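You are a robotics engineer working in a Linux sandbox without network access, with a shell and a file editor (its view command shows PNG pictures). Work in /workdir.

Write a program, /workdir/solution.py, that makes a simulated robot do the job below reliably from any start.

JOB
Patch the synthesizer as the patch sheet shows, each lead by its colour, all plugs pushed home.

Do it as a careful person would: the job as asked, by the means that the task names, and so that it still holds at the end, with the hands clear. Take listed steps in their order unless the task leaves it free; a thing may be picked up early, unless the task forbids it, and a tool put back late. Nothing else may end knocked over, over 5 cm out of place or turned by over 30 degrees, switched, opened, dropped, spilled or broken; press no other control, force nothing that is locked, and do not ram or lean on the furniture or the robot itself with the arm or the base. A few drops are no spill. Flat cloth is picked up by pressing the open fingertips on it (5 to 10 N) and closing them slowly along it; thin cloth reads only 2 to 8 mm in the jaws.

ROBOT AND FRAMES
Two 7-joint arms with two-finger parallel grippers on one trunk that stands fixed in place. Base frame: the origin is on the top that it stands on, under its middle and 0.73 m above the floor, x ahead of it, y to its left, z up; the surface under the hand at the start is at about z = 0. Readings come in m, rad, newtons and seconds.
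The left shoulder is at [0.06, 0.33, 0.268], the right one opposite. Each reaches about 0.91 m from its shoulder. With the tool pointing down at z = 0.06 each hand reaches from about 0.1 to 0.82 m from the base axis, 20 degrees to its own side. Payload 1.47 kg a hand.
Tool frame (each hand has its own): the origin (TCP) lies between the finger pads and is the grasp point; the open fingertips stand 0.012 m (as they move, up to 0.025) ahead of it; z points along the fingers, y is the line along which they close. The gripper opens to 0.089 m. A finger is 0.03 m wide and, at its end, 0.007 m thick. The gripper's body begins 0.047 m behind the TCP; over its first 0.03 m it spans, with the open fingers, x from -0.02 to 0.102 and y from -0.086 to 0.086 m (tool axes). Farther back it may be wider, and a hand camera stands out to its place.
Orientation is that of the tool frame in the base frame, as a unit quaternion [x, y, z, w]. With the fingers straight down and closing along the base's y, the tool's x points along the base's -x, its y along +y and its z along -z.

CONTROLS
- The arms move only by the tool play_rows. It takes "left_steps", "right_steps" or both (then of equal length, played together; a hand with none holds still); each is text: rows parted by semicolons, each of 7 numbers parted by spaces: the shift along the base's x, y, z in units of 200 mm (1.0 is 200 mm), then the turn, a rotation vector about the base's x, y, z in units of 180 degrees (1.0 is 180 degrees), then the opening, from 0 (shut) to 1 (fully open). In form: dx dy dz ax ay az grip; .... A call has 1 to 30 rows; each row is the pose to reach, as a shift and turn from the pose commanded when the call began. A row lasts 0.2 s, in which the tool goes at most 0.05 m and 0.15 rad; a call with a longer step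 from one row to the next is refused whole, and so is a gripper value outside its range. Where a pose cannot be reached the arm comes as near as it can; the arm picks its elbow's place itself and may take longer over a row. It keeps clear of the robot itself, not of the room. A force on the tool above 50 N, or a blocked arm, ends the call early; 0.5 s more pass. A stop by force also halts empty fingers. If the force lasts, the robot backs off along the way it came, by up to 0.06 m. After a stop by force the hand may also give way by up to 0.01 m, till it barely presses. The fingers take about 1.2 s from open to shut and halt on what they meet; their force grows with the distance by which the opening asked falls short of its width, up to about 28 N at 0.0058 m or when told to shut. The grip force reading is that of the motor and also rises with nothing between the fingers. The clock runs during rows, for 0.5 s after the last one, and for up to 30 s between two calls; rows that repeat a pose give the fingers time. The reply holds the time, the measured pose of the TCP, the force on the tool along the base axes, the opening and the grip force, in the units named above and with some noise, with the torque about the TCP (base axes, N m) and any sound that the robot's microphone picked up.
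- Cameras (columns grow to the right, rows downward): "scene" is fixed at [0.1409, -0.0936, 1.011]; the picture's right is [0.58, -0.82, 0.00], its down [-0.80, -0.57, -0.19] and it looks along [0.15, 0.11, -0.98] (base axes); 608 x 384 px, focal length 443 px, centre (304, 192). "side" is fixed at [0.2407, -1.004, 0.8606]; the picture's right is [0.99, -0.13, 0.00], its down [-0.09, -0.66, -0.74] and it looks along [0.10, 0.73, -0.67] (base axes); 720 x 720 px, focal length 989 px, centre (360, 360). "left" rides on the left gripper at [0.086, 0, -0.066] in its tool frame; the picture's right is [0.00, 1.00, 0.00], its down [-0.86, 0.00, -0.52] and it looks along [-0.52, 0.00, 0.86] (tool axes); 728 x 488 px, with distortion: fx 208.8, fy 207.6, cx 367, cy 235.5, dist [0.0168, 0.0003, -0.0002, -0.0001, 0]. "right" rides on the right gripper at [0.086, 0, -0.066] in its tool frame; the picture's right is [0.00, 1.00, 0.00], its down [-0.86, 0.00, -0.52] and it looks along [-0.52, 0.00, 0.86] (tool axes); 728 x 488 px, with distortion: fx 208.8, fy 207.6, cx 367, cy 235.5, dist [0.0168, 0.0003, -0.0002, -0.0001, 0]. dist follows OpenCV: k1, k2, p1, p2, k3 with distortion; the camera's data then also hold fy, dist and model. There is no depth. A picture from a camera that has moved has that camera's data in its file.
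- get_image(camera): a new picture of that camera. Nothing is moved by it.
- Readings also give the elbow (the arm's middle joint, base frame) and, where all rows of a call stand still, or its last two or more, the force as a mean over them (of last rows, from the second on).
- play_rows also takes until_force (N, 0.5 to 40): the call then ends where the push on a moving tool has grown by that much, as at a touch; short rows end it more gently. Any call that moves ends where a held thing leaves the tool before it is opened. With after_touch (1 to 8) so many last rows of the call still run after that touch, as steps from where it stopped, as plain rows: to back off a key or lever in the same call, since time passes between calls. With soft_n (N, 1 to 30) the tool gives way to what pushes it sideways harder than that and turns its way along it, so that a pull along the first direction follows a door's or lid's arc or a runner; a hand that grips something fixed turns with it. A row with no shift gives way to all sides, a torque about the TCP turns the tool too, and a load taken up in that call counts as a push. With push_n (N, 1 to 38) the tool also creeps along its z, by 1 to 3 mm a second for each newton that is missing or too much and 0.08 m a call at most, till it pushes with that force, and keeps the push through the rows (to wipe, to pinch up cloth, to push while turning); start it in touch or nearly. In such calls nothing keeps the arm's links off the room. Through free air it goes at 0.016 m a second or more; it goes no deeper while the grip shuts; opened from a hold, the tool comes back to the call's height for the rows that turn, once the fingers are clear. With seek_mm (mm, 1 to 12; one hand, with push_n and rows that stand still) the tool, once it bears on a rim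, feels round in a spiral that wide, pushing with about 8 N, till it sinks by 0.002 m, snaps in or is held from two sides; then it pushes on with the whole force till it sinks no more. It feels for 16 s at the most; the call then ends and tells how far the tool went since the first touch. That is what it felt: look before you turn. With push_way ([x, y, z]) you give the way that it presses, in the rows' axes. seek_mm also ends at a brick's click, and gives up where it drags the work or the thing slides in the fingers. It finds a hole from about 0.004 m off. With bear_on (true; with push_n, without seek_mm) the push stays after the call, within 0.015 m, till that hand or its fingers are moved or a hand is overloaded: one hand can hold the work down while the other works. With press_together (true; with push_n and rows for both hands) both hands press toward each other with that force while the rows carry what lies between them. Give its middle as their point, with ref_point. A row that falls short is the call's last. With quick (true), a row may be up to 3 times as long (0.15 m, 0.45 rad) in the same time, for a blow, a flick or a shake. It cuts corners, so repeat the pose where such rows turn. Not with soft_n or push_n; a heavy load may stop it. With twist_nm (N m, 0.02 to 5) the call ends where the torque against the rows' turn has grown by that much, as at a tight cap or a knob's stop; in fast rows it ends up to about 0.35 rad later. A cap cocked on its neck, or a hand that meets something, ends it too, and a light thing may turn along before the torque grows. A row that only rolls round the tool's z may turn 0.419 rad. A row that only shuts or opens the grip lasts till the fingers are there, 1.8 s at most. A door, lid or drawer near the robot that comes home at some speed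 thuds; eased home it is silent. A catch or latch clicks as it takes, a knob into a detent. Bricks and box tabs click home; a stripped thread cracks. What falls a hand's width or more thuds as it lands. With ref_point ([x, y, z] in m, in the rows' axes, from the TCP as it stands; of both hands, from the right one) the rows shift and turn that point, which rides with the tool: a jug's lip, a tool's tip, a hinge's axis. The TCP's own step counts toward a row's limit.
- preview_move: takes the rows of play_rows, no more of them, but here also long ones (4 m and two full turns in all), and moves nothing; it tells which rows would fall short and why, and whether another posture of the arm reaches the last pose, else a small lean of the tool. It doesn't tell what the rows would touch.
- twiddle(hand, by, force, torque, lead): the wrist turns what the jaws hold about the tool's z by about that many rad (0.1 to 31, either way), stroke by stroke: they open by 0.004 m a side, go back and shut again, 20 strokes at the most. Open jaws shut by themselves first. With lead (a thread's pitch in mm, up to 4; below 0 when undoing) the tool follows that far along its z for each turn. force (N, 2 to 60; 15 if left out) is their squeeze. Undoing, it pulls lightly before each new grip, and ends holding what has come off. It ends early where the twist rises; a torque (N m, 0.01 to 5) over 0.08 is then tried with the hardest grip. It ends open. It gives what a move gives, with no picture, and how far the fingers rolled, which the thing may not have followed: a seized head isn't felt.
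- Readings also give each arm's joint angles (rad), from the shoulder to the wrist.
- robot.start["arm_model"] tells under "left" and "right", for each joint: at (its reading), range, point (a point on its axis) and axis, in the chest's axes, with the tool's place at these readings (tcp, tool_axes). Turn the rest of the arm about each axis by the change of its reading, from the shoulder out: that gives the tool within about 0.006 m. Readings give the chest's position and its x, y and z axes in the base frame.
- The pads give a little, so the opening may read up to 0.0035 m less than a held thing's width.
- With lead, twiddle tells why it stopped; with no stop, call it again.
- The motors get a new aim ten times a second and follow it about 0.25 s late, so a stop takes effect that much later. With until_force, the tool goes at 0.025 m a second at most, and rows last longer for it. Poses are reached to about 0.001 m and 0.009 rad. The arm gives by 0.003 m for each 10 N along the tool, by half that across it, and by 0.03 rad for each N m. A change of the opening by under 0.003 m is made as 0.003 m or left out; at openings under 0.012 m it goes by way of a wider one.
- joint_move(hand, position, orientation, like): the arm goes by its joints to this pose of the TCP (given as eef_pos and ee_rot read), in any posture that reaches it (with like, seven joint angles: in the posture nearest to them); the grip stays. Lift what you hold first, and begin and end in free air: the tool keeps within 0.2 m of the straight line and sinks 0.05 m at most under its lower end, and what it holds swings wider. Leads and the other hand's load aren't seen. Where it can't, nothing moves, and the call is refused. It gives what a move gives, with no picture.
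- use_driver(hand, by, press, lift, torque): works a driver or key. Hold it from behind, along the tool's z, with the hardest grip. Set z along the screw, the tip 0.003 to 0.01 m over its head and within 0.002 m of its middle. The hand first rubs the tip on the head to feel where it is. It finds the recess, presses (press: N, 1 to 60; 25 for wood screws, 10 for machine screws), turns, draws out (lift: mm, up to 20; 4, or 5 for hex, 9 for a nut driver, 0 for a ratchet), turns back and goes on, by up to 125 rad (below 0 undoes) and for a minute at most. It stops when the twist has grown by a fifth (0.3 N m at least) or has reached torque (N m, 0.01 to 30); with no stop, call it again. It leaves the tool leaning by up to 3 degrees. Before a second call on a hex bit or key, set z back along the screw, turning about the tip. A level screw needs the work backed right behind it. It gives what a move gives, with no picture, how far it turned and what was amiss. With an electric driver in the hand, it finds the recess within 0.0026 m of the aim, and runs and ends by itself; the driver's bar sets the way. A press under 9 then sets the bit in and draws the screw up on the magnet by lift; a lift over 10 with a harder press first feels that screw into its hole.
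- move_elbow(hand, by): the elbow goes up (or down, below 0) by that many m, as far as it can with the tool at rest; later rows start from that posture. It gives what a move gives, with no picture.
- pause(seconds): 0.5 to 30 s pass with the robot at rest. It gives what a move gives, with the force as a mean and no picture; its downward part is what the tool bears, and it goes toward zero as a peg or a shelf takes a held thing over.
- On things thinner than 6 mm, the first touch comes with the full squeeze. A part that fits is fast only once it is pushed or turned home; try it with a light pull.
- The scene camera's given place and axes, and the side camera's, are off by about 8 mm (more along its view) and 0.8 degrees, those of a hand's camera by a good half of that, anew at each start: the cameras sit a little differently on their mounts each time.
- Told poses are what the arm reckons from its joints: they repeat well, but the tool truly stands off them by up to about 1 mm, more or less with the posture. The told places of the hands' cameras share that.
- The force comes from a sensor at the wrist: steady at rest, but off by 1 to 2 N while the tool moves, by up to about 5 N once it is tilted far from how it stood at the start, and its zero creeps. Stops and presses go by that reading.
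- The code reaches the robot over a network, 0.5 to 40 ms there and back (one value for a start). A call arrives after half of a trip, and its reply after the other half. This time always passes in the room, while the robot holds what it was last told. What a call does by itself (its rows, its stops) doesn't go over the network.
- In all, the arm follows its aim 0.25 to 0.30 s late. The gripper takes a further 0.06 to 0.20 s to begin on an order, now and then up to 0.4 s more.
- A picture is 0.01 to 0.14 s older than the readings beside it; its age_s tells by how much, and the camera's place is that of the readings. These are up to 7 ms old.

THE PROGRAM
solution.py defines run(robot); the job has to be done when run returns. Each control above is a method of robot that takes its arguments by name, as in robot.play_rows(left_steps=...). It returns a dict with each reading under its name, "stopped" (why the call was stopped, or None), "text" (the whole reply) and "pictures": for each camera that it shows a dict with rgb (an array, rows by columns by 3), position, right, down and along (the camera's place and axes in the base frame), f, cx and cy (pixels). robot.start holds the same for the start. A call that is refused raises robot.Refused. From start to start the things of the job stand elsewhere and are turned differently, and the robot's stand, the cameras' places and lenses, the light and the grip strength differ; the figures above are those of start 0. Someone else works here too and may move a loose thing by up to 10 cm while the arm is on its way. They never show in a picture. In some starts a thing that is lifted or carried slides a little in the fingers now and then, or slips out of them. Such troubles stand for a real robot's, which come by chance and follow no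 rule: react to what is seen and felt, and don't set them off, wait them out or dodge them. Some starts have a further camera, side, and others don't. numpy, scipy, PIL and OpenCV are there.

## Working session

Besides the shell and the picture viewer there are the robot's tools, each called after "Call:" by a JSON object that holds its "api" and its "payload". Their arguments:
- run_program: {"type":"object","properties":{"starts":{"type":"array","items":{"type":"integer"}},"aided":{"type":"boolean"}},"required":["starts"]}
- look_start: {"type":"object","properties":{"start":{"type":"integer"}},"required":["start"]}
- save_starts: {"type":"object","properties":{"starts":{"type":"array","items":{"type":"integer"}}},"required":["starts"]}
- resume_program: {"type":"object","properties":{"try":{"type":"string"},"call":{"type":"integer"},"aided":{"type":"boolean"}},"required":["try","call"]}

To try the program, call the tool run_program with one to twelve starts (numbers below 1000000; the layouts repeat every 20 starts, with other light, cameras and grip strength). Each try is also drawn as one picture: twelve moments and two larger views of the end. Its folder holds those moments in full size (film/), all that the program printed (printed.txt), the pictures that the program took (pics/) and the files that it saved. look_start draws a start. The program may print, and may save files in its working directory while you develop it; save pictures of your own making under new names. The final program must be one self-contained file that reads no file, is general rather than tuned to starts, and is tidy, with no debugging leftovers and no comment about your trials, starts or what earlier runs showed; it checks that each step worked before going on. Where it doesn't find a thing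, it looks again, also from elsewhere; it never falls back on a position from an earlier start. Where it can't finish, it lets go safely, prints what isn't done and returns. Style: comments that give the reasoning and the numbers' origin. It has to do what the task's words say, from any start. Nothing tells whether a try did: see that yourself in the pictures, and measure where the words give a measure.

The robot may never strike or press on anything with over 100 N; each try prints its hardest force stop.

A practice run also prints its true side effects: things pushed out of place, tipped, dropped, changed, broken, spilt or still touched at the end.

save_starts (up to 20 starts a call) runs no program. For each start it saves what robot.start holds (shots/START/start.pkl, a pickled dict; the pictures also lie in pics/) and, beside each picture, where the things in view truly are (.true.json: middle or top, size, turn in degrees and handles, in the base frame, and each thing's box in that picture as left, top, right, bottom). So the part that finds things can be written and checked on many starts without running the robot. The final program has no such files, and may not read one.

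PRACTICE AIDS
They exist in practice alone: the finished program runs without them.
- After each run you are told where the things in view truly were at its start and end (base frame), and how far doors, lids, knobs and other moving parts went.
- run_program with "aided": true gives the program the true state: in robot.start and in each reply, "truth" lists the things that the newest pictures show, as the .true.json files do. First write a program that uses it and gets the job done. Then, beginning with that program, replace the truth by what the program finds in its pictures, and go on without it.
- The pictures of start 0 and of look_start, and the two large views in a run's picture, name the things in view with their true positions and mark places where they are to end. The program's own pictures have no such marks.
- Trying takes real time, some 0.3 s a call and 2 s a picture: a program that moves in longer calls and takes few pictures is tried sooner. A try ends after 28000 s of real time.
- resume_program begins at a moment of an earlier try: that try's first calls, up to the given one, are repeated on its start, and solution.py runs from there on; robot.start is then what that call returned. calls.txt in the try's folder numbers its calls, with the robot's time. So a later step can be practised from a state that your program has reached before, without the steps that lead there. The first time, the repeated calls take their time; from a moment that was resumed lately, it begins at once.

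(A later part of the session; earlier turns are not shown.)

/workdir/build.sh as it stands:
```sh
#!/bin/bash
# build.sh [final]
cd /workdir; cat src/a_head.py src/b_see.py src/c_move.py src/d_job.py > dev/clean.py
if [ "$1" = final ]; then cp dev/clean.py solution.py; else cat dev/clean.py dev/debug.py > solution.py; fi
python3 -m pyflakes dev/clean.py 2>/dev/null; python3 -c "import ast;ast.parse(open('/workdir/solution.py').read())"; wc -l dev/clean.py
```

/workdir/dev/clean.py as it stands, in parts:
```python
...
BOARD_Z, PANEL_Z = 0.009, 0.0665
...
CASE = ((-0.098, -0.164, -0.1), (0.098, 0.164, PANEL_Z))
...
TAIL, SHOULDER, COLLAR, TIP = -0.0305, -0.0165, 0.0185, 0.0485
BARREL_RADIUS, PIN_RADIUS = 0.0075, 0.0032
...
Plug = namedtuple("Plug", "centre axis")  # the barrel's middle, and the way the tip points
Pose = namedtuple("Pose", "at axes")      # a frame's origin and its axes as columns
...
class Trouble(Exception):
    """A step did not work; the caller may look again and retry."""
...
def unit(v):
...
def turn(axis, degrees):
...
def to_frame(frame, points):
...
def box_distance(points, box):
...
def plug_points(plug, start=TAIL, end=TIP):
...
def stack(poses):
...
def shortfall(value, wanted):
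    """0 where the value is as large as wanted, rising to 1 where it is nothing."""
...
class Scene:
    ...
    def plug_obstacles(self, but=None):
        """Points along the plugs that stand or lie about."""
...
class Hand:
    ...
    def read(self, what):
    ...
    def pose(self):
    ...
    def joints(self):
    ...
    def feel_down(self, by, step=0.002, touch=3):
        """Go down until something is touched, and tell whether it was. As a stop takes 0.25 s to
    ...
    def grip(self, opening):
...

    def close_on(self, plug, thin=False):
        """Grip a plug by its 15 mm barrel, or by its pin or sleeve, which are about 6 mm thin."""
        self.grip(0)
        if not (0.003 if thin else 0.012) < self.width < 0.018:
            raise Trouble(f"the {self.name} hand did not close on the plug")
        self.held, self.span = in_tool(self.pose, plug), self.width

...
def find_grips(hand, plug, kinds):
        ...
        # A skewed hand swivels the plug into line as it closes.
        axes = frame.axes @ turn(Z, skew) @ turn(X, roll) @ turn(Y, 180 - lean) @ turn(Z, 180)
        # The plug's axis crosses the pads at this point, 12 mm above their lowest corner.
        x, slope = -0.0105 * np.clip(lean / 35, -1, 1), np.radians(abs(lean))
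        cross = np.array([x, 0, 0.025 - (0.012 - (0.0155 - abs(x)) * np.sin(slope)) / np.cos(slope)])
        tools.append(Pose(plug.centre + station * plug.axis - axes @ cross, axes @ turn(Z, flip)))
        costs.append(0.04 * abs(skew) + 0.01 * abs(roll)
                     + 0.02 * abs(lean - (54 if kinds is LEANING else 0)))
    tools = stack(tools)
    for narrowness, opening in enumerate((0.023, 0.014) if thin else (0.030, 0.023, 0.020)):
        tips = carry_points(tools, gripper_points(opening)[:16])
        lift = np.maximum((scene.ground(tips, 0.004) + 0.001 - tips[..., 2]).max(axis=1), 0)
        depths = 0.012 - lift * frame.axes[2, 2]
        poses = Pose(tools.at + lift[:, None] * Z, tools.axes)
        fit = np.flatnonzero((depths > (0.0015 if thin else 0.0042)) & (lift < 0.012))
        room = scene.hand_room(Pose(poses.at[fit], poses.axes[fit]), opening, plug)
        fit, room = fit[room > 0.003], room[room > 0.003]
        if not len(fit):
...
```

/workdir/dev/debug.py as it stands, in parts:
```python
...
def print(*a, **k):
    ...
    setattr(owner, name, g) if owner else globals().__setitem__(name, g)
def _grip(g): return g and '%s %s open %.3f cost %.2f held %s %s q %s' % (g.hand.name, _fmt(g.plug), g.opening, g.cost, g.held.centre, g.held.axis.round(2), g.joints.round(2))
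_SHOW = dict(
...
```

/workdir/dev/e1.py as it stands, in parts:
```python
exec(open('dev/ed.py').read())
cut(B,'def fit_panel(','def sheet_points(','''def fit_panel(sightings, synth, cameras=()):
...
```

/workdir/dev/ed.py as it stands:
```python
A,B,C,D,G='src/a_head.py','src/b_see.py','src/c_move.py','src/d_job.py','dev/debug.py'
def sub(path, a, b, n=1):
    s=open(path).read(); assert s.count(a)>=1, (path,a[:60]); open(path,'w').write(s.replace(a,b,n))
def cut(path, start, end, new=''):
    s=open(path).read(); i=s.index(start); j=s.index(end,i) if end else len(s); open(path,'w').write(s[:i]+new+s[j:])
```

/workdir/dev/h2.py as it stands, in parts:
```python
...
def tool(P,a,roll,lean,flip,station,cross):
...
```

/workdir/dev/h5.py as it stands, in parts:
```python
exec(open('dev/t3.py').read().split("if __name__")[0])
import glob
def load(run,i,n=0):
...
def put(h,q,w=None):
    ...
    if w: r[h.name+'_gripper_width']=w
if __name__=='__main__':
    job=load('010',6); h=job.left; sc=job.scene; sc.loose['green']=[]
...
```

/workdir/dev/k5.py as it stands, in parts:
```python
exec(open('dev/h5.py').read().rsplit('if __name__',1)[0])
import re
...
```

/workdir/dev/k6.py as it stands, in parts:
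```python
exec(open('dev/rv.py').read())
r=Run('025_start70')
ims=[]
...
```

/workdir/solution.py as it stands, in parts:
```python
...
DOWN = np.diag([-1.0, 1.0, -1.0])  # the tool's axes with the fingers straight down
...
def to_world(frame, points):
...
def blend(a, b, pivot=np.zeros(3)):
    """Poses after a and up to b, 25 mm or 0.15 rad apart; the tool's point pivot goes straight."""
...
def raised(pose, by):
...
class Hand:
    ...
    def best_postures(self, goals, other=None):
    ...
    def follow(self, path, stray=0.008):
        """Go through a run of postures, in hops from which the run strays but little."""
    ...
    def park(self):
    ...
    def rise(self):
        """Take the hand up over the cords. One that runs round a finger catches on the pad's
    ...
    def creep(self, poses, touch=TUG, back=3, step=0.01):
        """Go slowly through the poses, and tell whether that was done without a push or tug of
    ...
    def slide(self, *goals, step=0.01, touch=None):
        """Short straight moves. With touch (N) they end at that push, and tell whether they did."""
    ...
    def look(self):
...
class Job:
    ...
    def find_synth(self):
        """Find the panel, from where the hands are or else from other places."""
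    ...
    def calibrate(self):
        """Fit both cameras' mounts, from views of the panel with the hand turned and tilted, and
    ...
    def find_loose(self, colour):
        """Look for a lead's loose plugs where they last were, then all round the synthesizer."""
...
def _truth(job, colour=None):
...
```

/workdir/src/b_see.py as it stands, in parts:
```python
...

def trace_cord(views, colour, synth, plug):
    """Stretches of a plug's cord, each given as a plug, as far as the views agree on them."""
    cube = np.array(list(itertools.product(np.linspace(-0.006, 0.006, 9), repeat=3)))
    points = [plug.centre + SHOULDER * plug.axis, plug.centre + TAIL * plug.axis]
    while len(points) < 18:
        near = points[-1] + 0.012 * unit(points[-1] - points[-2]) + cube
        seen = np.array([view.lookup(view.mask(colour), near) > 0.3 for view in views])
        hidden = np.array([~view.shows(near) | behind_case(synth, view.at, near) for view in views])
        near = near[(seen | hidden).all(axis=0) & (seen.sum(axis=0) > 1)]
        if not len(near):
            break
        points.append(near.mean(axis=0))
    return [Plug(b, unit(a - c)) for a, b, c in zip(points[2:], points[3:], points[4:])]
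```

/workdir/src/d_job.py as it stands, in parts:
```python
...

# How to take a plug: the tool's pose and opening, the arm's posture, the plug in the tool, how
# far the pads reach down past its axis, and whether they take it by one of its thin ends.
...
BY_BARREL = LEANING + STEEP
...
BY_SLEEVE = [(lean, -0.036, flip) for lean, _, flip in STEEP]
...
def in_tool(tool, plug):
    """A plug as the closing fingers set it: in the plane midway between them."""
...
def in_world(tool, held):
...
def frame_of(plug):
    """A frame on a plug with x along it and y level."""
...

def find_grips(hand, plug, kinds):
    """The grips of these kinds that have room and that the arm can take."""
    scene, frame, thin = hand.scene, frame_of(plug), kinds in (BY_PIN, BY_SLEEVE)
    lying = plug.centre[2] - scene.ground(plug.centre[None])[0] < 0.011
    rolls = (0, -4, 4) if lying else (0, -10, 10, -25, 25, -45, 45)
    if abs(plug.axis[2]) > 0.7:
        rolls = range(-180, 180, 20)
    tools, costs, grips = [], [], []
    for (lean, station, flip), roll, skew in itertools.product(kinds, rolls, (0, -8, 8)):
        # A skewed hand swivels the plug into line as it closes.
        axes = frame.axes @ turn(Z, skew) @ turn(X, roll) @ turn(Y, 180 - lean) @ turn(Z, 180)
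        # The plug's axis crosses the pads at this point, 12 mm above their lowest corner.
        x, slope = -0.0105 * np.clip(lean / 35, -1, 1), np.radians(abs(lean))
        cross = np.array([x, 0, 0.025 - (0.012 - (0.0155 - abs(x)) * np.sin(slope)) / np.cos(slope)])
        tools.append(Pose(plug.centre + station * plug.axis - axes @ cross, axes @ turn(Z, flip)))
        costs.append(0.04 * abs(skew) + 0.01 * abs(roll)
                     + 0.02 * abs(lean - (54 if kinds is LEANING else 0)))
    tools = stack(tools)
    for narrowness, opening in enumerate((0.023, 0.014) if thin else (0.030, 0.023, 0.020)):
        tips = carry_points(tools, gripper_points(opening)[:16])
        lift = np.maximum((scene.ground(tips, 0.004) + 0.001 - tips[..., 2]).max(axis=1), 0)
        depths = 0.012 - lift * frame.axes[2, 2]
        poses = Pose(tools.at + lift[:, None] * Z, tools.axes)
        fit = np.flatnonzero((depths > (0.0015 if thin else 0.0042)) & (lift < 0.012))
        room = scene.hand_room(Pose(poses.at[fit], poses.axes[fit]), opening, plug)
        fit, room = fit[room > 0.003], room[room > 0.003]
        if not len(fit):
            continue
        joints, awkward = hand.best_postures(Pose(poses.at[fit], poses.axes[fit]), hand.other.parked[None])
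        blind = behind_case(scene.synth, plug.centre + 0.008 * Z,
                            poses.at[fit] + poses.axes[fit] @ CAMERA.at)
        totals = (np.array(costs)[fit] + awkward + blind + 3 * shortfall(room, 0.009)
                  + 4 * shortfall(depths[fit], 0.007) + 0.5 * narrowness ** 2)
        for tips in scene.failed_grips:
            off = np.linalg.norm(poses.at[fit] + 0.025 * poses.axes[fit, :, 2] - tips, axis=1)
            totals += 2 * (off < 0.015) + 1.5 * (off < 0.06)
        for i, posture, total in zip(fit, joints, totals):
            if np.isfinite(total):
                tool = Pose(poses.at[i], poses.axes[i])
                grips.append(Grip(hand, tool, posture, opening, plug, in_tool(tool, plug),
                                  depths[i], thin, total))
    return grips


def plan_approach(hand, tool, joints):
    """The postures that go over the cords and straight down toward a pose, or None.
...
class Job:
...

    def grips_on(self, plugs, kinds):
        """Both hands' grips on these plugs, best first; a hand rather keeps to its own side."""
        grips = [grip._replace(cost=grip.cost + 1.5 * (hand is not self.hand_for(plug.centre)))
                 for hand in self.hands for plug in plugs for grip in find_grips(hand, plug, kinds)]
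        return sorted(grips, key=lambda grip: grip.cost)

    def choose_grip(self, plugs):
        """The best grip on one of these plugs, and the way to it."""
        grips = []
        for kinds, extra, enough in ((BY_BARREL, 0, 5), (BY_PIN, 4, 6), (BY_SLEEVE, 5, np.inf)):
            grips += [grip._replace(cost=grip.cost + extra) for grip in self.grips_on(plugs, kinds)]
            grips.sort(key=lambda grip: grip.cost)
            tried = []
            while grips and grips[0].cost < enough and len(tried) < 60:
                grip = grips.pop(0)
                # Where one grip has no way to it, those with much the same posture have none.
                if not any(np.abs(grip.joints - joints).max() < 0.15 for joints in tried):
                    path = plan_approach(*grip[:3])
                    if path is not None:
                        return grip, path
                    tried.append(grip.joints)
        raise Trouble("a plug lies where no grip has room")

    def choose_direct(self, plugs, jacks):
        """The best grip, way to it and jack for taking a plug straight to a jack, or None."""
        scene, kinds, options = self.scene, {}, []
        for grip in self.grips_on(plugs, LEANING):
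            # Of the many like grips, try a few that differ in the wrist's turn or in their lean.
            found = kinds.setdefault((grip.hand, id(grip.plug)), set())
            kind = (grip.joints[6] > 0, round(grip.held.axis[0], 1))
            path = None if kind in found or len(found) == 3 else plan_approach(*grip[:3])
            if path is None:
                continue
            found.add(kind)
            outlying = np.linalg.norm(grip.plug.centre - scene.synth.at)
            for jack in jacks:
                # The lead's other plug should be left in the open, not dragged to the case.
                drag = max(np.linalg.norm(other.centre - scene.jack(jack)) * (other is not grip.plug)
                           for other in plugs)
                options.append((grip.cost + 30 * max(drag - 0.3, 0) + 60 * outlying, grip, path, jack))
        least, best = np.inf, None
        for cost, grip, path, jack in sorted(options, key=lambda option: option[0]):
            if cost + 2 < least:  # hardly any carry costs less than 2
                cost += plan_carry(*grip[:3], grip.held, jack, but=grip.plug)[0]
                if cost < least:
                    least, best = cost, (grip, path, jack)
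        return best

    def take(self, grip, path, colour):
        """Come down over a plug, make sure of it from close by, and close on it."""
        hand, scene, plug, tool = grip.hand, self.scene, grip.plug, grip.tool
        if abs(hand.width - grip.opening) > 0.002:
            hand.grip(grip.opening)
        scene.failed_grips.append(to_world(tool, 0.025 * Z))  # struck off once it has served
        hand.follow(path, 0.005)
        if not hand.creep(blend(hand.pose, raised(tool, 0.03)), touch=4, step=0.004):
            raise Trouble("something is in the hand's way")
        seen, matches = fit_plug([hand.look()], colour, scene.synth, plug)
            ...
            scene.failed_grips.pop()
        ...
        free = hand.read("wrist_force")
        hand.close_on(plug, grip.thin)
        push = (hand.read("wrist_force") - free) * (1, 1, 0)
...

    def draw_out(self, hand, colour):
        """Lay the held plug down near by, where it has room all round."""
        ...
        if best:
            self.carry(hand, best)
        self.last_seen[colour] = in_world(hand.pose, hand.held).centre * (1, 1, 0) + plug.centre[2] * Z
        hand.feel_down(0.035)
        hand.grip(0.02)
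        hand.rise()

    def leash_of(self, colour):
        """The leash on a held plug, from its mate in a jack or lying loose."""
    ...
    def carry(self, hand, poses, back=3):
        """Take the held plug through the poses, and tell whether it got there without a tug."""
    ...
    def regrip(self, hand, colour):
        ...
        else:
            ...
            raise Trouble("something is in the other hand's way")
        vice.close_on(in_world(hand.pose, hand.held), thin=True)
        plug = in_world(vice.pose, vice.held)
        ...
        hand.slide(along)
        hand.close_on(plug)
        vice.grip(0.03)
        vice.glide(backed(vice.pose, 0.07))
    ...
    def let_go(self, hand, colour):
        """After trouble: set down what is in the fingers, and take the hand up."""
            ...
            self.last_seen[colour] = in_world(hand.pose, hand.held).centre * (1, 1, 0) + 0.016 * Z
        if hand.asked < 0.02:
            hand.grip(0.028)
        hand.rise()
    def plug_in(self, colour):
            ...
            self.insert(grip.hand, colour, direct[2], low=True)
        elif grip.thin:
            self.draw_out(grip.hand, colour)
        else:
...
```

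View /workdir/mine/z.png

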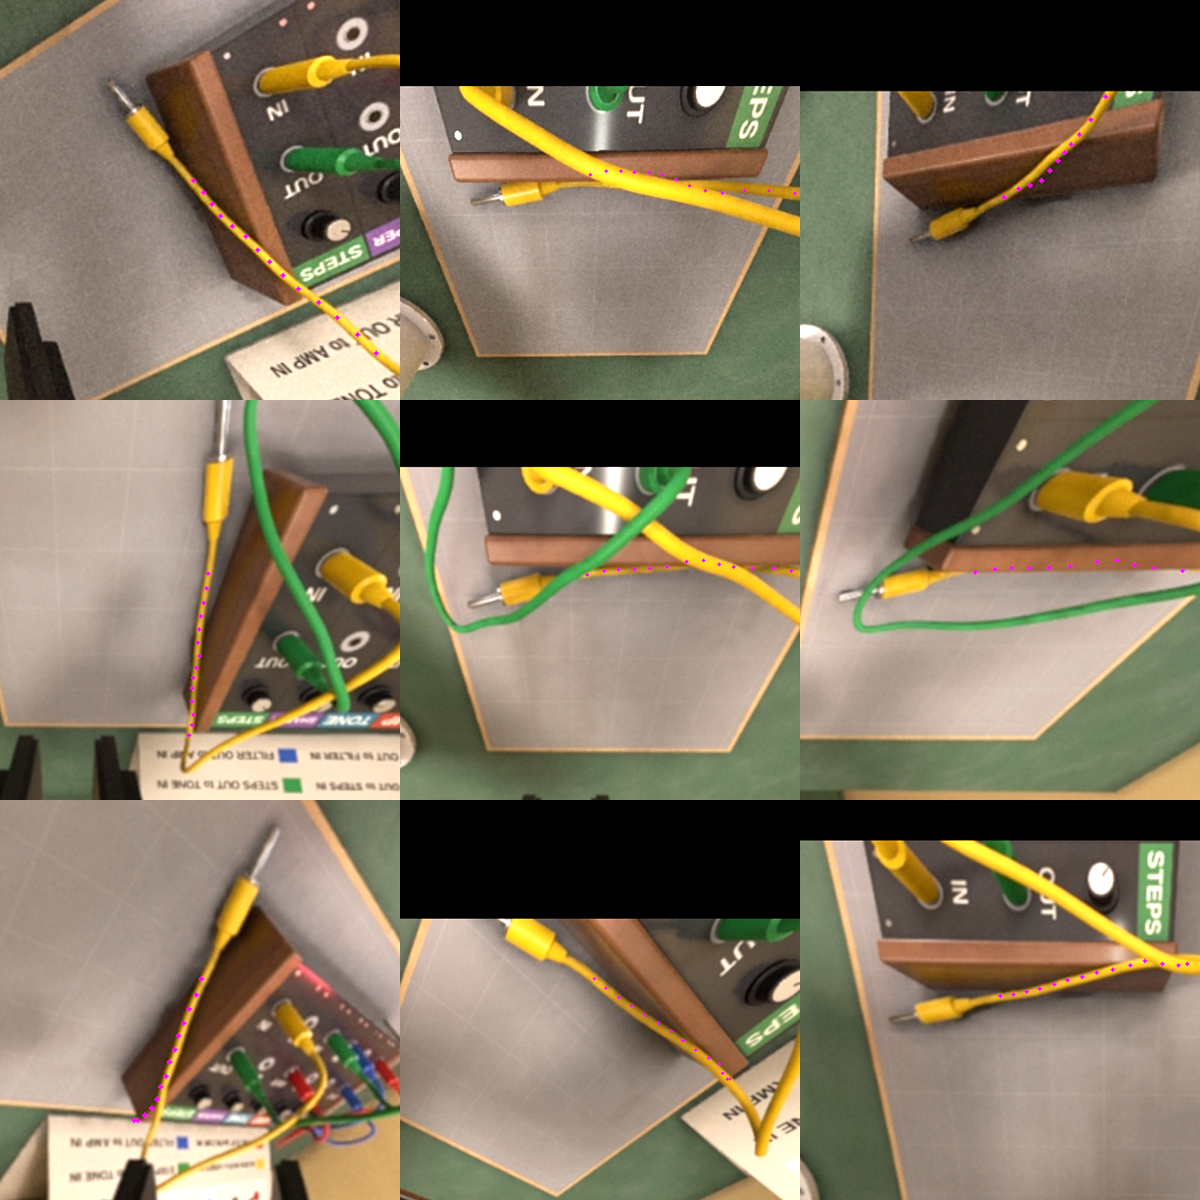

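```bash
cd /workdir && python3 - <<'E'
exec(open('dev/ed.py').read())
s=open(B).read(); i=s.index('\ndef trace_cord'); open('dev/trace_cord.py','w').write(s[i:]); open(B,'w').write(s[:i])
cut(D,'# How to take a plug:','HOVER =','''# How to take a plug: the kind of grip, the tool's pose and opening, the arm's posture, the plug in
# the tool, and how far the pads reach down past its axis.
Grip = namedtuple("Grip", "hand tool joints kind opening plug held depth cost")

# Where the tail of a held plug's mate is, and how far from it the held one's may go.
Leash = namedtuple("Leash", "at length")

# A kind of grip: its leans over the cord, its stations along the plug, the hand's turns, the
# openings to come down with, and the least and greatest opening once the fingers are closed.
Kind = namedtuple("Kind", "leans stations flips openings widths")
THICK, THIN = (0.012, 0.018), (0.002, 0.018)  # the barrel is 15 mm thick, the pin 6 and the cord 4
STEEP = Kind((-25, -12, 0, 12, 25), [-0.004], (0, 180), (0.030, 0.023, 0.020), THICK)
# Leaning far, the fingers' corner takes the rear of the barrel and the plug can go straight in.
LEANING = STEEP._replace(leans=(40, 45, 50, 55, 60), stations=[-0.010], flips=[0])
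# A plug that is hemmed in is first drawn out: by its pin, by the cord at its tail, or by the two
# ends of its barrel, with the hand's flat side to what is in the way.
BY_PIN = STEEP._replace(stations=[0.036], openings=(0.023, 0.014), widths=THIN)
BY_TAIL = BY_PIN._replace(stations=[-0.036])
BY_ENDS = Kind((-6, 0, 6), (-0.010, -0.005, 0, 0.005, 0.010), (0, 180), [0.047], (0.030, 0.038))

''')
cut(D,'def find_grips(','''    tools, costs, grips = [], [], []''','''def find_grips(hand, plug, kind):
    """The grips of a kind that have room and that the arm can take."""
    scene, target, skews = hand.scene, plug, (0, -8, 8)
    ground = scene.ground(plug.centre[None])[0]
    rolls = (0, -4, 4) if plug.centre[2] - ground < 0.011 else (0, -10, 10, -25, 25, -45, 45)
    if kind is BY_ENDS:
        if plug.centre[2] - ground > 0.016:
            return []
        # The fingertips press the sleeve and the pin level, 11 mm over the ground. They are placed
        # as for a plug that lies crosswise over those.
        target = Plug(np.append(plug.centre[:2], ground + 0.0195), frame_of(plug).axes[:, 1])
        rolls = skews = [0]
    elif abs(plug.axis[2]) > 0.7:
        rolls = range(-180, 180, 20)
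    frame = frame_of(target)
''')
sub(D,"for (lean, station, flip), roll, skew in itertools.product(kinds, rolls, (0, -8, 8)):","for lean, station, flip, roll, skew in itertools.product(*kind[:3], rolls, skews):")
sub(D,"Pose(plug.centre + station * plug.axis - axes @ cross, axes @ turn(Z, flip))","Pose(target.centre + station * target.axis - axes @ cross, axes @ turn(Z, flip))")
sub(D,"(54 if kinds is LEANING else 0)","(54 if kind is LEANING else 0)")
sub(D,"enumerate((0.023, 0.014) if thin else (0.030, 0.023, 0.020))","enumerate(kind.openings)")
sub(D,"(0.0015 if thin else 0.0042)","(0.0015 if kind.widths is THIN else 0.0042)")
sub(D,'''grips.append(Grip(hand, tool, posture, opening, plug, in_tool(tool, plug),
                                  depths[i], thin, total))''','''grips.append(Grip(hand, tool, posture, kind, opening, plug, in_tool(tool, target),
                                  depths[i], total))''')
sub(D,"def grips_on(self, plugs, kinds):","def grips_on(self, plugs, kind):")
sub(D,"find_grips(hand, plug, kinds)]","find_grips(hand, plug, kind)]")
sub(D,'''        for kinds, extra, enough in ((BY_BARREL, 0, 5), (BY_PIN, 4, 6), (BY_SLEEVE, 5, np.inf)):
            grips += [grip._replace(cost=grip.cost + extra) for grip in self.grips_on(plugs, kinds)]
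''','''        for kind, extra, enough in ((LEANING, 0, 0), (STEEP, 0, 5), (BY_PIN, 4, 5), (BY_ENDS, 4, 6),
                                    (BY_TAIL, 5, np.inf)):
            grips += [grip._replace(cost=grip.cost + extra) for grip in self.grips_on(plugs, kind)]
''')
sub(D,"hand.close_on(plug, grip.thin)","hand.close_on(in_world(tool, grip.held), grip.kind.widths)")
sub(D,"vice.close_on(in_world(hand.pose, hand.held), thin=True)","vice.close_on(in_world(hand.pose, hand.held), THIN)")
sub(D,"        hand.close_on(plug)\n","        hand.close_on(plug, THICK)\n")
sub(D,'''        elif grip.thin:
            self.draw_out(grip.hand, colour)''','''        elif grip.kind.widths is not THICK:
            self.draw_out(grip.hand, colour, grip.plug)''')
cut(C,'    def close_on(','''            raise Trouble(f"the {self.name} hand did not''','''    def close_on(self, plug, widths):
        """Grip a plug, where it is as thick as something between two widths."""
        self.grip(0)
        if not widths[0] < self.width < widths[1]:
''')
cut(D,'    def draw_out(','''        least, best = np.inf, None
        for i in np.argsort(costs):''','''    def draw_out(self, hand, colour, plug):
        """Lay a plug that has just been gripped down near by, where it has room all round."""
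        scene, start, leash = self.scene, hand.pose, self.leash_of(colour)
        if scene.ground(plug.centre[None])[0] > BOARD_Z:
            self.let_go(hand, colour)
            return

        def room(shifts):
            points = (plug_points(plug) + shifts[:, None]) * (1, 1, 0)
            return box_distance(to_frame(scene.synth, points), CASE).min(axis=1)

        shifts = np.array([length * turn(Z, bearing) @ X for length in (0.05, 0.08, 0.11)
                           for bearing in range(0, 360, 15)])
        points = (plug_points(plug) + shifts[:, None]) * (1, 1, 0)
        apart = np.linalg.norm(points[:, :, None] - scene.plug_obstacles() * (1, 1, 0), axis=-1)
        stretch = np.linalg.norm(plug.centre + shifts - leash.at, axis=1) - (leash.length - 0.03)
        # It is to end clear of the case and of other plugs, and not to scrape along the case.
        costs = (3 * shortfall(room(shifts), 0.06) + 6 * shortfall(room(0.02 * unit(shifts)), 0.018)
                 + 3 * shortfall(apart.min(axis=(1, 2), initial=1), 0.04)
                 + 5 * np.linalg.norm(shifts, axis=1) + 30 * np.maximum(stretch, 0)
                 + (np.ptp(scene.ground(points), axis=1) > 0))
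''')
sub(D,'''            self.carry(hand, best)
        self.last_seen[colour] = in_world(hand.pose, hand.held).centre * (1, 1, 0) + plug.centre[2] * Z''','''            self.carry(hand, best, back=1)
        self.last_seen[colour] = plug.centre + (hand.pose.at - start.at) * (1, 1, 0)''')
sub(D,'''        hand.feel_down(0.035)
        hand.grip(0.02)''','''        hand.feel_down(0.035)
        hand.grip(hand.width + 0.014)''')
sub(D,'''        if hand.asked < 0.02:
            hand.grip(0.028)''','''        if hand.asked < 0.02:
            hand.grip(hand.width + 0.016)''')
sub(G,"open %.3f cost","open %.3f cost")
E
grep -n "kinds\b" src/d_job.py; ./build.sh; cat > /tmp/t2.py <<'E'
exec(open('dev/h5.py').read().rsplit('if __name__',1)[0])
for run,snap,n in (('025_start69',11,9),('025_start64',13,4),('025_start67',9,7)):
  job=load(run,snap,n); sc=job.scene
  for h in job.hands: put(h,h.parked,0.035)
  if not sc.loose['yellow']: sc.loose['yellow']=[Plug(np.array([0.277,-0.185,0.017]),unit(np.array([-0.964,-0.203,-0.169])))]
  p=sc.loose['yellow'][0]; print(p, to_frame(sc.synth,plug_points(p)[[0,-1]]))
  for kinds,n in ((STEEP,'barrel'),(BY_PIN,'pin'),(BY_TAIL,'sleeve'),(BY_ENDS,'ends')):
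    G=job.grips_on([p],kinds); print(n,len(G))
    for g in G[:3]: print('  ',g.hand.name,round(g.cost,2),g.opening,g.joints.round(2),g.tool.axes[:,0].round(2),g.held.centre,plan_approach(*g[:3]) is not None)
E
python3 /tmp/t2.py
```

```text
497:        scene, kinds, options = self.scene, {}, []
500:            found = kinds.setdefault((grip.hand, id(grip.plug)), set())
2114 dev/clean.py
Plug(centre=array([ 0.258, -0.172,  0.018]), axis=array([-0.972, -0.175, -0.154])) [[-0.03  -0.172  0.023]
 [-0.107 -0.185  0.011]]
barrel 0
pin 0
sleeve 0
ends 0
Plug(centre=array([ 0.286, -0.174,  0.013]), axis=array([-0.962, -0.271,  0.04 ])) [[-0.061 -0.179  0.012]
 [-0.137 -0.199  0.015]]
barrel 0
pin 176
   right 2.34 0.023 [ 0.6  -0.17 -0.    2.84  0.12  0.71 -2.92] [-0.93 -0.26  0.25] [-0.041  0.     0.016] True
   right 2.84 0.014 [ 0.6  -0.17 -0.    2.84  0.12  0.71 -2.92] [-0.93 -0.26  0.25] [-0.041  0.     0.016] True
   right 2.84 0.023 [ 1.17 -0.2  -0.6   2.84 -0.1   0.72 -2.88] [-0.89 -0.39  0.25] [-0.041 -0.     0.016] True
sleeve 0
ends 12
   left 2.46 0.047 [ 1.16  0.61 -0.    1.72 -0.02  0.91 -0.13] [ 0.27 -0.96 -0.1 ] [-0.008  0.     0.015] True
   right 2.58 0.047 [-0.23 -0.37  0.9   2.92  0.78  0.56  1.24] [ 0.27 -0.96 -0.1 ] [-0.008  0.     0.015] True
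   left 2.6 0.047 [ 1.15  0.55 -0.    1.85 -0.    0.74 -0.15] [ 0.27 -0.96  0.  ] [-0.01   0.     0.013] True
Plug(centre=array([ 0.277, -0.185,  0.017]), axis=array([-0.964, -0.203, -0.169])) [[-0.056 -0.172  0.022]
 [-0.133 -0.184  0.009]]
barrel 0
pin 40
   left 4.11 0.023 [ 1.23  0.54 -0.    1.89  0.06  0.72 -1.75] [-0.98 -0.21  0.04] [-0.039  0.     0.017] True
   left 4.11 0.023 [ 1.23  0.54 -0.    1.89  0.06  0.72  1.39] [ 0.98  0.21 -0.04] [0.039 0.    0.017] True
   left 4.61 0.014 [ 1.23  0.54 -0.    1.89  0.06  0.72 -1.75] [-0.98 -0.21  0.04] [-0.039  0.     0.017] True
sleeve 0
ends 0
```

```bash
cd /workdir && python3 - <<'E'
exec(open('dev/ed.py').read())
sub(D,"BY_ENDS = Kind((-6, 0, 6), (-0.010, -0.005, 0, 0.005, 0.010), (0, 180), [0.047], (0.030, 0.038))",
"BY_ENDS = Kind((-16, -8, 0, 8, 16), (-0.011, -0.006, 0, 0.006, 0.011), (0, 180), [0.047], (0.03, 0.038))")
cut(D,'def find_grips(','''    tools = stack(tools)
    for narrowness''','''def find_grips(hand, plug, kind):
    """The grips of a kind that have room and that the arm can take."""
    scene, target, skews = hand.scene, plug, (0, -8, 8)
    height = plug.centre[2] - scene.ground(plug.centre[None])[0] - BARREL_RADIUS
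    rolls = (0, -4, 4) if height < 0.0035 else (0, -10, 10, -25, 25, -45, 45)
    if kind is BY_ENDS:
        if height > 0.008:
            return []
        # The fingers press the plug level, and are placed as if it lay crosswise.
        target = Plug(plug.centre - height * Z, frame_of(plug).axes[:, 1])
        rolls, skews = [0], (0, -8, 8, -16, 16)
    elif abs(plug.axis[2]) > 0.7:
        rolls = range(-180, 180, 20)
    frame, tools, costs, grips = frame_of(target), [], [], []
    for lean, station, flip, roll, skew in itertools.product(*kind[:3], rolls, skews):
        # A skewed hand swivels the plug into line as it closes.
        axes = frame.axes @ turn(Z, skew) @ turn(X, roll) @ turn(Y, 180 - lean) @ turn(Z, 180)
        # The plug's axis crosses the pads at this point, 12 mm above their lowest corner.
        x, slope = -0.0105 * np.clip(lean / 35, -1, 1), np.radians(abs(lean))
        cross = np.array([x, 0, 0.025 - (0.012 - (0.0155 - abs(x)) * np.sin(slope)) / np.cos(slope)])
        if kind is BY_ENDS:
            cross = 0.025 * Z  # the fingertips come to rest on the sleeve and the pin
        tools.append(Pose(target.centre + station * target.axis - axes @ cross, axes @ turn(Z, flip)))
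        costs.append(0.04 * abs(skew) + 0.01 * abs(roll) + 40 * abs(station) * (kind is BY_ENDS)
                     + 0.02 * abs(lean - (54 if kind is LEANING else 0)))
''')
E
./build.sh; python3 /tmp/t2.py | grep -A3 ends
```

```text
2114 dev/clean.py
ends 10
   left 2.42 0.047 [ 1.22  0.61 -0.    1.73 -0.05  0.94 -0.28] [ 0.04 -0.99 -0.14] [-0.011  0.     0.027] True
   left 2.58 0.047 [ 1.23  0.72 -0.    1.53 -0.09  1.16 -0.25] [ 0.04 -0.96 -0.28] [-0.01   0.     0.028] False
   left 3.03 0.047 [ 1.25  0.71 -0.    1.55 -0.13  1.14 -0.36] [-0.1  -0.96 -0.28] [-0.01   0.     0.028] False
--
ends 98
   left 2.1 0.047 [ 1.16  0.65 -0.    1.66 -0.02  0.97 -0.12] [ 0.27 -0.95 -0.14] [-0.011 -0.     0.027] True
   left 2.16 0.047 [ 1.15  0.54 -0.    1.87 -0.    0.73 -0.29] [ 0.13 -0.99  0.  ] [-0.006  0.     0.025] True
   right 2.21 0.047 [-0.39 -0.35  0.9   2.91  1.01  0.66  0.9 ] [ 0.26 -0.93 -0.28] [-0.011 -0.     0.028] True
--
ends 15
   left 2.46 0.047 [ 1.19  0.67 -0.    1.63 -0.05  0.98 -0.28] [ 0.07 -0.99 -0.14] [-0.011  0.     0.027] True
   left 2.58 0.047 [ 1.21  0.79 -0.    1.41 -0.09  1.21 -0.25] [ 0.07 -0.96 -0.28] [-0.01   0.     0.028] False
   left 2.7 0.047 [ 1.22  0.76 -0.    1.46 -0.12  1.18 -0.36] [-0.07 -0.96 -0.28] [-0.006  0.     0.027] False
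```

```bash
cd /workdir && ./rs 025_start69 10
```

```text
025_start69 clock 1386.0 [('688', 'joint_move')]
```

Call:
{"api": "resume_program", "payload": {"try": "025_start69", "call": 688, "aided": true}}

```text
start 69: the program ran to its end; ended at 2057 s after 497 calls; force stops 0; side effects: none; picture: runs/027_start69/film.png
truly, at the start (base frame, m): yellow synthesizer lead middle [0.363, -0.208, 0.013]; yellow synthesizer plug middle [0.222, -0.189, 0.017], turned -89.0 degrees; yellow synthesizer plug middle [0.223, -0.233, 0.017], turned -89.0 degrees; green synthesizer lead middle [0.353, 0.317, 0.013]; green synthesizer plug middle [0.212, 0.336, 0.017], turned -89.0 degrees; green synthesizer plug middle [0.213, 0.292, 0.017], turned -89.0 degrees; red synthesizer lead middle [0.365, -0.303, 0.013]; red synthesizer plug middle [0.224, -0.284, 0.017], turned -89.0 degrees; red synthesizer plug middle [0.225, -0.328, 0.017], turned -89.0 degrees; blue synthesizer lead middle [0.354, 0.222, 0.013]; blue synthesizer plug middle [0.214, 0.241, 0.017], turned -89.0 degrees; blue synthesizer plug middle [0.215, 0.197, 0.017], turned -89.0 degrees; patch sheet middle [0.595, 0.027, 0.133], turned -90.0 degrees; desktop synthesizer middle [0.314, 0.006, 0.045], turned -89.0 degrees; synthesizer kit board middle [0.314, 0.006, 0.005], turned -89.0 degrees
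truly, at the end (base frame, m): yellow synthesizer lead middle [0.345, -0.152, 0.112]; yellow synthesizer plug middle [0.234, -0.17, 0.017], turned 136.0 degrees; yellow synthesizer plug middle [0.257, -0.12, 0.076], turned -164.0 degrees; green synthesizer lead middle [0.344, -0.038, 0.16]; green synthesizer plug middle [0.255, -0.02, 0.076], turned 171.0 degrees; green synthesizer plug middle [0.312, -0.119, 0.076], turned -109.0 degrees; red synthesizer lead middle [0.336, 0.08, 0.132]; red synthesizer plug middle [0.31, -0.019, 0.076], turned -88.0 degrees; red synthesizer plug middle [0.252, 0.13, 0.076], turned 31.0 degrees; blue synthesizer lead middle [0.334, 0.053, 0.174]; blue synthesizer plug middle [0.307, 0.131, 0.076], turned 62.0 degrees; blue synthesizer plug middle [0.254, 0.03, 0.076], turned -29.0 degrees
Trouble: the left hand did not close on the plug.
Trouble: a plug lies where no grip has room.
Trouble: a plug lies where no grip has room.
Trouble: a plug lies where no grip has room.
Trouble: a plug lies where no grip has room.
Trouble: a plug lies where no grip has room.
Trouble: a plug lies where no grip has room.
Trouble: a plug lies where no grip has room.
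Trouble: a plug lies where no grip has room.
Trouble: a plug lies where no grip has room.
Trouble: a plug lies where no grip has room.
Trouble: a plug lies where no grip has room.
Trouble: a plug lies where no grip has room.
Trouble: a plug lies where no grip has room.
Trouble: a plug lies where no grip has room.
Trouble: a plug lies where no grip has room.
Trouble: a plug lies where no grip has room.
['no yellow plug is in the OUT jack 2']
```

```bash
cd /workdir; ./sm 027 | cut -c1-200 | head -8; ./sg 027 0 "." 200 | awk '/choose_grip/{p=1} p' | head -40; ./sg 027 1 "find_loose|TRUTH|view" 260
```

```text
== 027_start69
0@1386 yellow g-l  t1434 the held thing left the tool "Trouble: the left hand did not close on the plug." 
1@1448 yellow "Trouble: a plug lies where no grip has room." 
2@1489 yellow "Trouble: a plug lies where no grip has room." 
3@1520 yellow "Trouble: a plug lies where no grip has room." 
4@1550 yellow "Trouble: a plug lies where no grip has room." inspect 
5@1604 yellow "Trouble: a plug lies where no grip has room." 
6@1636 yellow "Trouble: a plug lies where no grip has room." 
choose_grip
<- choose_grip 0.2s left c[ 0.2496 -0.1732 0.0158] ax[-0.97 -0.172 -0.169] open 0.047 cost 6.58 held [-0.0105 0. 0.028 ] [ 0.96 -0. -0.28] q [ 1.23 0.72 -0. 1.53 -0.09 1.16 -0.25]
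take yellow
play_ l #14 t1412 [0.5601, 0.3298, 0.5728] q [-0. -0.45 0. 1.95 0. 0.7 -2.3 ] F [-0.3, -0.9, 0.8] w 0.0467 
joint l #15 t1414 [0.554, 0.0693, 0.4716] q [ 0.45 -0.03 0.05 1.55 -0.03 1.17 -1.5 ] dq0.05 F [-0.4, -0.7, 0.5] w 0.0467 
joint l #16 t1416 [0.4128, -0.1173, 0.3777] q [ 0.9 0.34 0.04 1.18 -0.07 1.58 -0.8 ] dq0.04 F [-0.3, -0.5, 0.7] w 0.0467 
joint l #17 t1417 [0.3241, -0.1685, 0.3388] q [ 1.14 0.49 -0.03 1.04 -0.06 1.75 -0.52] F [-0.1, -0.8, 0.5] w 0.0467 
joint l #18 t1418 [0.2606, -0.1887, 0.3138] q [ 1.25 0.59 -0.01 0.94 -0.08 1.87 -0.31] F [-0.6, -0.4, 0.6] w 0.0467 
joint l #19 t1420 [0.2601, -0.1884, 0.2222] q [ 1.24 0.55 0. 1.28 -0.08 1.58 -0.28] F [-0.6, -0.7, 0.4] w 0.0467 
joint l #20 t1420 [0.261, -0.1888, 0.1532] q [ 1.23 0.58 0.01 1.42 -0.09 1.41 -0.27] F [-0.6, -0.7, 0.4] w 0.0467 
play_ l #21 t1427 [0.2593, -0.1904, 0.0699] q [ 1.22 0.68 0.02 1.51 -0.1 1.22 -0.25] F [-0.6, -0.7, 0.3] w 0.0467 4 
view 4 left [ 0.263 -0.295 0.11 ]
<- fit_plug 0.1s ([4], 'yellow', 'c[ 0.2466 -0.1725 0.0158] ax[-0.972 -0.164 -0.169]', [[1.0, 0.97]])
play_ l #22 t1429 [0.2593, -0.1892, 0.0611] q [ 1.22 0.69 0.03 1.52 -0.1 1.2 -0.25] F [-0.5, -0.9, 0.7] w 0.0467 3 
play_ l #23 t1432 [0.2596, -0.1894, 0.0416] q [ 1.21 0.72 0.03 1.53 -0.11 1.16 -0.24] F [-0.5, -0.7, 0.5] w 0.0467 3 [r12 TOUCH']
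play_ l #24 t1433 [0.2595, -0.1892, 0.0426] q [ 1.21 0.72 0.03 1.53 -0.11 1.16 -0.24] F [-0.6, -0.8, 0.5] w 0.0467 
NOTE t1434 [r1 the held thing left the tool; the commanded pose is now the measured one']
play_ l #25 t1434 [0.2596, -0.1891, 0.0439] q [ 1.21 0.72 0.03 1.53 -0.11 1.17 -0.25] F [-0.5, -1.1, 1.8] w 0.0 [r1 the held thing left the tool; the commanded pose is now the measured one']
<- take TROUBLE the left hand did not close on the plug [('y', [0.244, -0.169, 0.016], 97.0, 90), ('y', [0.257, -0.12, 0.076], -164.0, 0), ('g', [0.255, -0.02, 0.076], 171.0, 1), ('g', [0.312, -0.119,
<- plug_in TROUBLE the left hand did not close on the plug 
PRINT Trouble: the left hand did not close on the plug.
let_go yellow
play_ l #26 t1435 [0.2594, -0.1891, 0.0448] q [ 1.21 0.72 0.03 1.52 -0.11 1.17 -0.25] F [0.2, -0.8, 2.7] w 0.0157 
play_ l #27 t1440 [0.2652, -0.1795, 0.1415] q [ 1.19 0.56 0.04 1.49 -0.11 1.36 -0.28] F [-0.3, -0.8, 0.5] w 0.016 3 
play_ l #28 t1445 [0.2715, -0.1673, 0.2399] q [ 1.17 0.47 0.05 1.34 -0.11 1.59 -0.31] F [-0.5, -0.8, 0.6] w 0.016 3 
play_ l #29 t1448 [0.2778, -0.1578, 0.3134] q [ 1.16 0.47 0.06 1.14 -0.12 1.8 -0.34] F [-0.5, -1.0, 0.6] w 0.016 3 
let_go yellow
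view 5 right [0.279 0.011 0.425]
find_loose yellow
view 6 right [ 0.185 -0.284 0.311]
view 7 right [ 0.397 -0.164 0.31 ]
view 8 right [ 0.384 -0.404 0.284]
<- find_loose 10.6s ['c[ 0.2384 -0.167 0.0161] ax[-0.989 -0.098 -0.114]']
TRUTH [('y', [0.234, -0.17, 0.017], 136.0, 82), ('y', [0.257, -0.12, 0.076], -164.0, 0)]
```

```bash
cd /workdir && ./build.sh && cat >> solution.py <<'E'

def _do(self):
    self.find_synth(); self.calibrate(); sc = self.scene; h = self.right; self.left.park()
    self.patch = {'red': []}
    # fingertip reach against the opening
    spot = to_world(sc.synth, (-0.02, -0.26, 0.06)); axes = turn(Z, 0) @ DOWN
    spot = to_world(sc.synth, (0.10, -0.265, 0.06))
    self.last_seen['red'] = to_world(sc.synth, (-0.09, -0.33, 0.016))
    for k, (lean, x, opening, lift, shut) in enumerate(((0, 0, 0.056, 0.0008, 0), (0, 0.011, 0.056, 0.0008, 0), (0, 0.011, 0.056, 0, 0), (16, 0.011, 0.056, 0, 0), (16, 0.006, 0.056, 0, 0), (8, 0.011, 0.056, 0, 0.031), (16, 0.011, 0.056, 0, 0.031))):
        plugs = self.find_loose('red'); plug = min(plugs, key=lambda p: p.centre[1])
        f = frame_of(Plug(plug.centre, frame_of(plug).axes[:, 1]))
        axes = f.axes @ turn(Y, 180 - lean) @ turn(Z, 180)
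        if axes[1, 0] > 0: axes = axes @ turn(Z, 180); x = -x
        s = np.sign(-axes[2, 0] + 1e-3 * np.sign(x))
        tool = Pose(plug.centre + 0.001 * plug.axis - axes @ (-s * abs(x), 0, 0.025), axes)
        joints, c = h.best_postures(stack([tool])); path = plan_approach(h, tool, joints[0]); h.grip(opening); h.follow(path)
        h.creep(blend(h.pose, raised(tool, 0.02)), touch=4, step=0.004); t = h.feel_down(0.026)
        d = to_frame(h.pose, plug.centre)
        if lift: h.slide(raised(h.pose, lift))
        f0 = h.read('wrist_force'); h.grip(shut); w = h.width; f1 = h.read('wrist_force')
        h.look()
        try: h.slide(raised(h.pose, 0.012))
        except Trouble as e: print(e)
        print(k, lean, x, lift, shut, 'touch', t, 'plug in tool', d, 'F', f0, f1, 'w', w, h.width, _truth(self, 'red'))
        with contextlib.suppress(Trouble): h.feel_down(0.012)
        h.grip(0.05); h.rise()
Job.do = _do
E
```

```text
2114 dev/clean.py
```

Call:
{"api": "run_program", "payload": {"starts": [4], "aided": true}}

```text
start 4: the program ran to its end; ended at 277 s after 214 calls; force stops 0; side effects: none; picture: runs/028_start4/film.png
truly, at the start (base frame, m): yellow synthesizer lead middle [0.416, -0.201, 0.013]; yellow synthesizer plug middle [0.275, -0.179, 0.017], turned -90.0 degrees; yellow synthesizer plug middle [0.276, -0.223, 0.017], turned -90.0 degrees; green synthesizer lead middle [0.414, 0.324, 0.013]; green synthesizer plug middle [0.273, 0.346, 0.017], turned -90.0 degrees; green synthesizer plug middle [0.274, 0.302, 0.017], turned -90.0 degrees; red synthesizer lead middle [0.417, -0.295, 0.013]; red synthesizer plug middle [0.276, -0.274, 0.017], turned -90.0 degrees; red synthesizer plug middle [0.276,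 -0.318, 0.017], turned -90.0 degrees; blue synthesizer lead middle [0.414, 0.23, 0.013]; blue synthesizer plug middle [0.274, 0.251, 0.017], turned -90.0 degrees; blue synthesizer plug middle [0.274, 0.207, 0.017], turned -90.0 degrees; desktop synthesizer middle [0.371, 0.014, 0.045], turned -90.0 degrees; synthesizer kit board middle [0.371, 0.014, 0.005], turned -90.0 degrees; patch sheet middle [0.645, 0.027, 0.133], turned -90.0 degrees
truly, at the end (base frame, m): yellow synthesizer lead middle [0.416, -0.201, 0.013]; yellow synthesizer plug middle [0.275, -0.179, 0.017], turned -90.0 degrees; yellow synthesizer plug middle [0.276, -0.223, 0.017], turned -90.0 degrees; green synthesizer lead middle [0.414, 0.324, 0.013]; green synthesizer plug middle [0.273, 0.346, 0.017], turned -90.0 degrees; green synthesizer plug middle [0.274, 0.302, 0.017], turned -90.0 degrees; red synthesizer lead middle [0.418, -0.304, 0.013]; red synthesizer plug middle [0.276, -0.274, 0.017], turned -90.0 degrees; red synthesizer plug middle [0.278, -0.344, 0.017], turned -87.0 degrees; blue synthesizer lead middle [0.414, 0.23, 0.013]; blue synthesizer plug middle [0.274, 0.251, 0.017], turned -90.0 degrees; blue synthesizer plug middle [0.274, 0.207, 0.017], turned -90.0 degrees; desktop synthesizer middle [0.371, 0.014, 0.045], turned -90.0 degrees; synthesizer kit board middle [0.371, 0.014, 0.005], turned -90.0 degrees
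0 0 0 0.0008 0 touch True plug in tool [-0.0006 -0.0003  0.025 ] F [-0.2 -0.1 -0.2] [-1.  -0.3  7.9] w 0.036 0.036 [('r', [0.276, -0.274, 0.017], -90.0, 90), ('r', [0.276, -0.318, 0.026], -90.0, 92)]
1 0 0.011 0.0008 0 touch True plug in tool [-0.0112 -0.0013  0.0251] F [-0.2 -0.1 -0.2] [-1.8 -0.1  6.5] w 0.036 0.036 [('r', [0.276, -0.274, 0.017], -90.0, 90), ('r', [0.276, -0.318, 0.026], -90.0, 92)]
2 0 0.011 0 0 touch True plug in tool [-0.0107 -0.0008  0.025 ] F [ 0.  -0.5  0.8] [-0.6 -1.6  8.2] w 0.036 0.036 [('r', [0.276, -0.274, 0.017], -90.0, 90), ('r', [0.275, -0.317, 0.026], -90.0, 92)]
3 16 0.011 0 0 touch True plug in tool [ 0.0114 -0.0006  0.0249] F [ 0.3 -0.4  0.9] [-0.7  1.7  6.2] w 0.036 0.036 [('r', [0.276, -0.274, 0.017], -90.0, 90), ('r', [0.275, -0.323, 0.027], -92.0, 91)]
4 16 0.006 0 0 touch True plug in tool [ 0.0056 -0.0006  0.0246] F [-0.1 -0.1  0.8] [0.1 0.1 1. ] w 0.036 0.036 [('r', [0.276, -0.274, 0.017], -90.0, 90), ('r', [0.277, -0.33, 0.029], -91.0, 91)]
5 8 0.011 0 0.031 touch True plug in tool [ 0.0111 -0.0002  0.025 ] F [-0.1 -0.1  1.2] [-1.5 -0.4 11.1] w 0.036 0.036 [('r', [0.276, -0.274, 0.017], -90.0, 90), ('r', [0.277, -0.334, 0.025], -88.0, 92)]
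6 16 0.011 0 0.031 touch True plug in tool [ 0.0114 -0.0001  0.0247] F [-0.1  0.1  1. ] [-0.1  1.3  5.9] w 0.036 0.036 [('r', [0.276, -0.274, 0.017], -90.0, 90), ('r', [0.278, -0.343, 0.028], -87.0, 94)]
All four leads are patched.
```

```bash
cd /workdir && sed -i 's/(0, 180), \[0.047\], (0.03, 0.038))/(0, 180), [0.054], (0.03, 0.039))/' src/d_job.py && ./build.sh && cat > dev/h9.py <<'E'
exec(open('dev/h5.py').read().rsplit('if __name__',1)[0])
import sys
def cover(job,N=60,seed=0):
    sc=job.scene; rng=np.random.default_rng(seed); out=[]
    for h in job.hands: put(h,h.parked,0.035)
    while len(out)<N:
        c=np.array([rng.uniform(-0.14,0.10),rng.uniform(-0.21,0.21),0.0165]); a=turn(Z,rng.uniform(0,360))@X
        lp=Plug(c,a); P=plug_points(lp,-0.045,TIP); st=np.linspace(-0.045,TIP,10)
        d=(box_distance(P,CASE)-np.where(np.abs(st)<0.02,0.0075,0.003)).min()
        if not 0<d<0.012: continue
        p=Plug(to_world(sc.synth,c),sc.synth.axes@a); sc.loose={'yellow':[p]}; sc.failed_grips=[]
        try: g=job.choose_grip([p])[0]; k=[n for n in ('LEANING','STEEP','BY_PIN','BY_ENDS','BY_TAIL') if globals()[n] is g.kind][0]
        except Trouble: k='none'
        out.append((k,c[:2].round(3),round(np.degrees(np.arctan2(a[1],a[0]))),round(d,4)))
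    return out
if __name__=='__main__':
    import collections
    for run,snap,n in (('025_start69',11,9),('025_start64',13,4),('025_start70',12,10),('024_start42',8,2)):
        t=time.time(); o=cover(load(run,snap,n)); print(run,dict(collections.Counter(x[0] for x in o)),'%.0fs'%(time.time()-t),flush=True)
        for x in o:
            if x[0]=='none': print('   ',*x[1:])
E
OMP_NUM_THREADS=1 timeout 550 python3 dev/h9.py
```

```text
2114 dev/clean.py
025_start69 {'BY_ENDS': 28, 'STEEP': 22, 'BY_PIN': 5, 'LEANING': 5} 27s
025_start64 {'BY_ENDS': 26, 'STEEP': 20, 'LEANING': 7, 'BY_PIN': 7} 27s
025_start70 {'BY_ENDS': 28, 'STEEP': 21, 'BY_PIN': 6, 'LEANING': 5} 30s
024_start42 {'BY_ENDS': 26, 'STEEP': 24, 'LEANING': 2, 'BY_TAIL': 1, 'BY_PIN': 7} 44s
```

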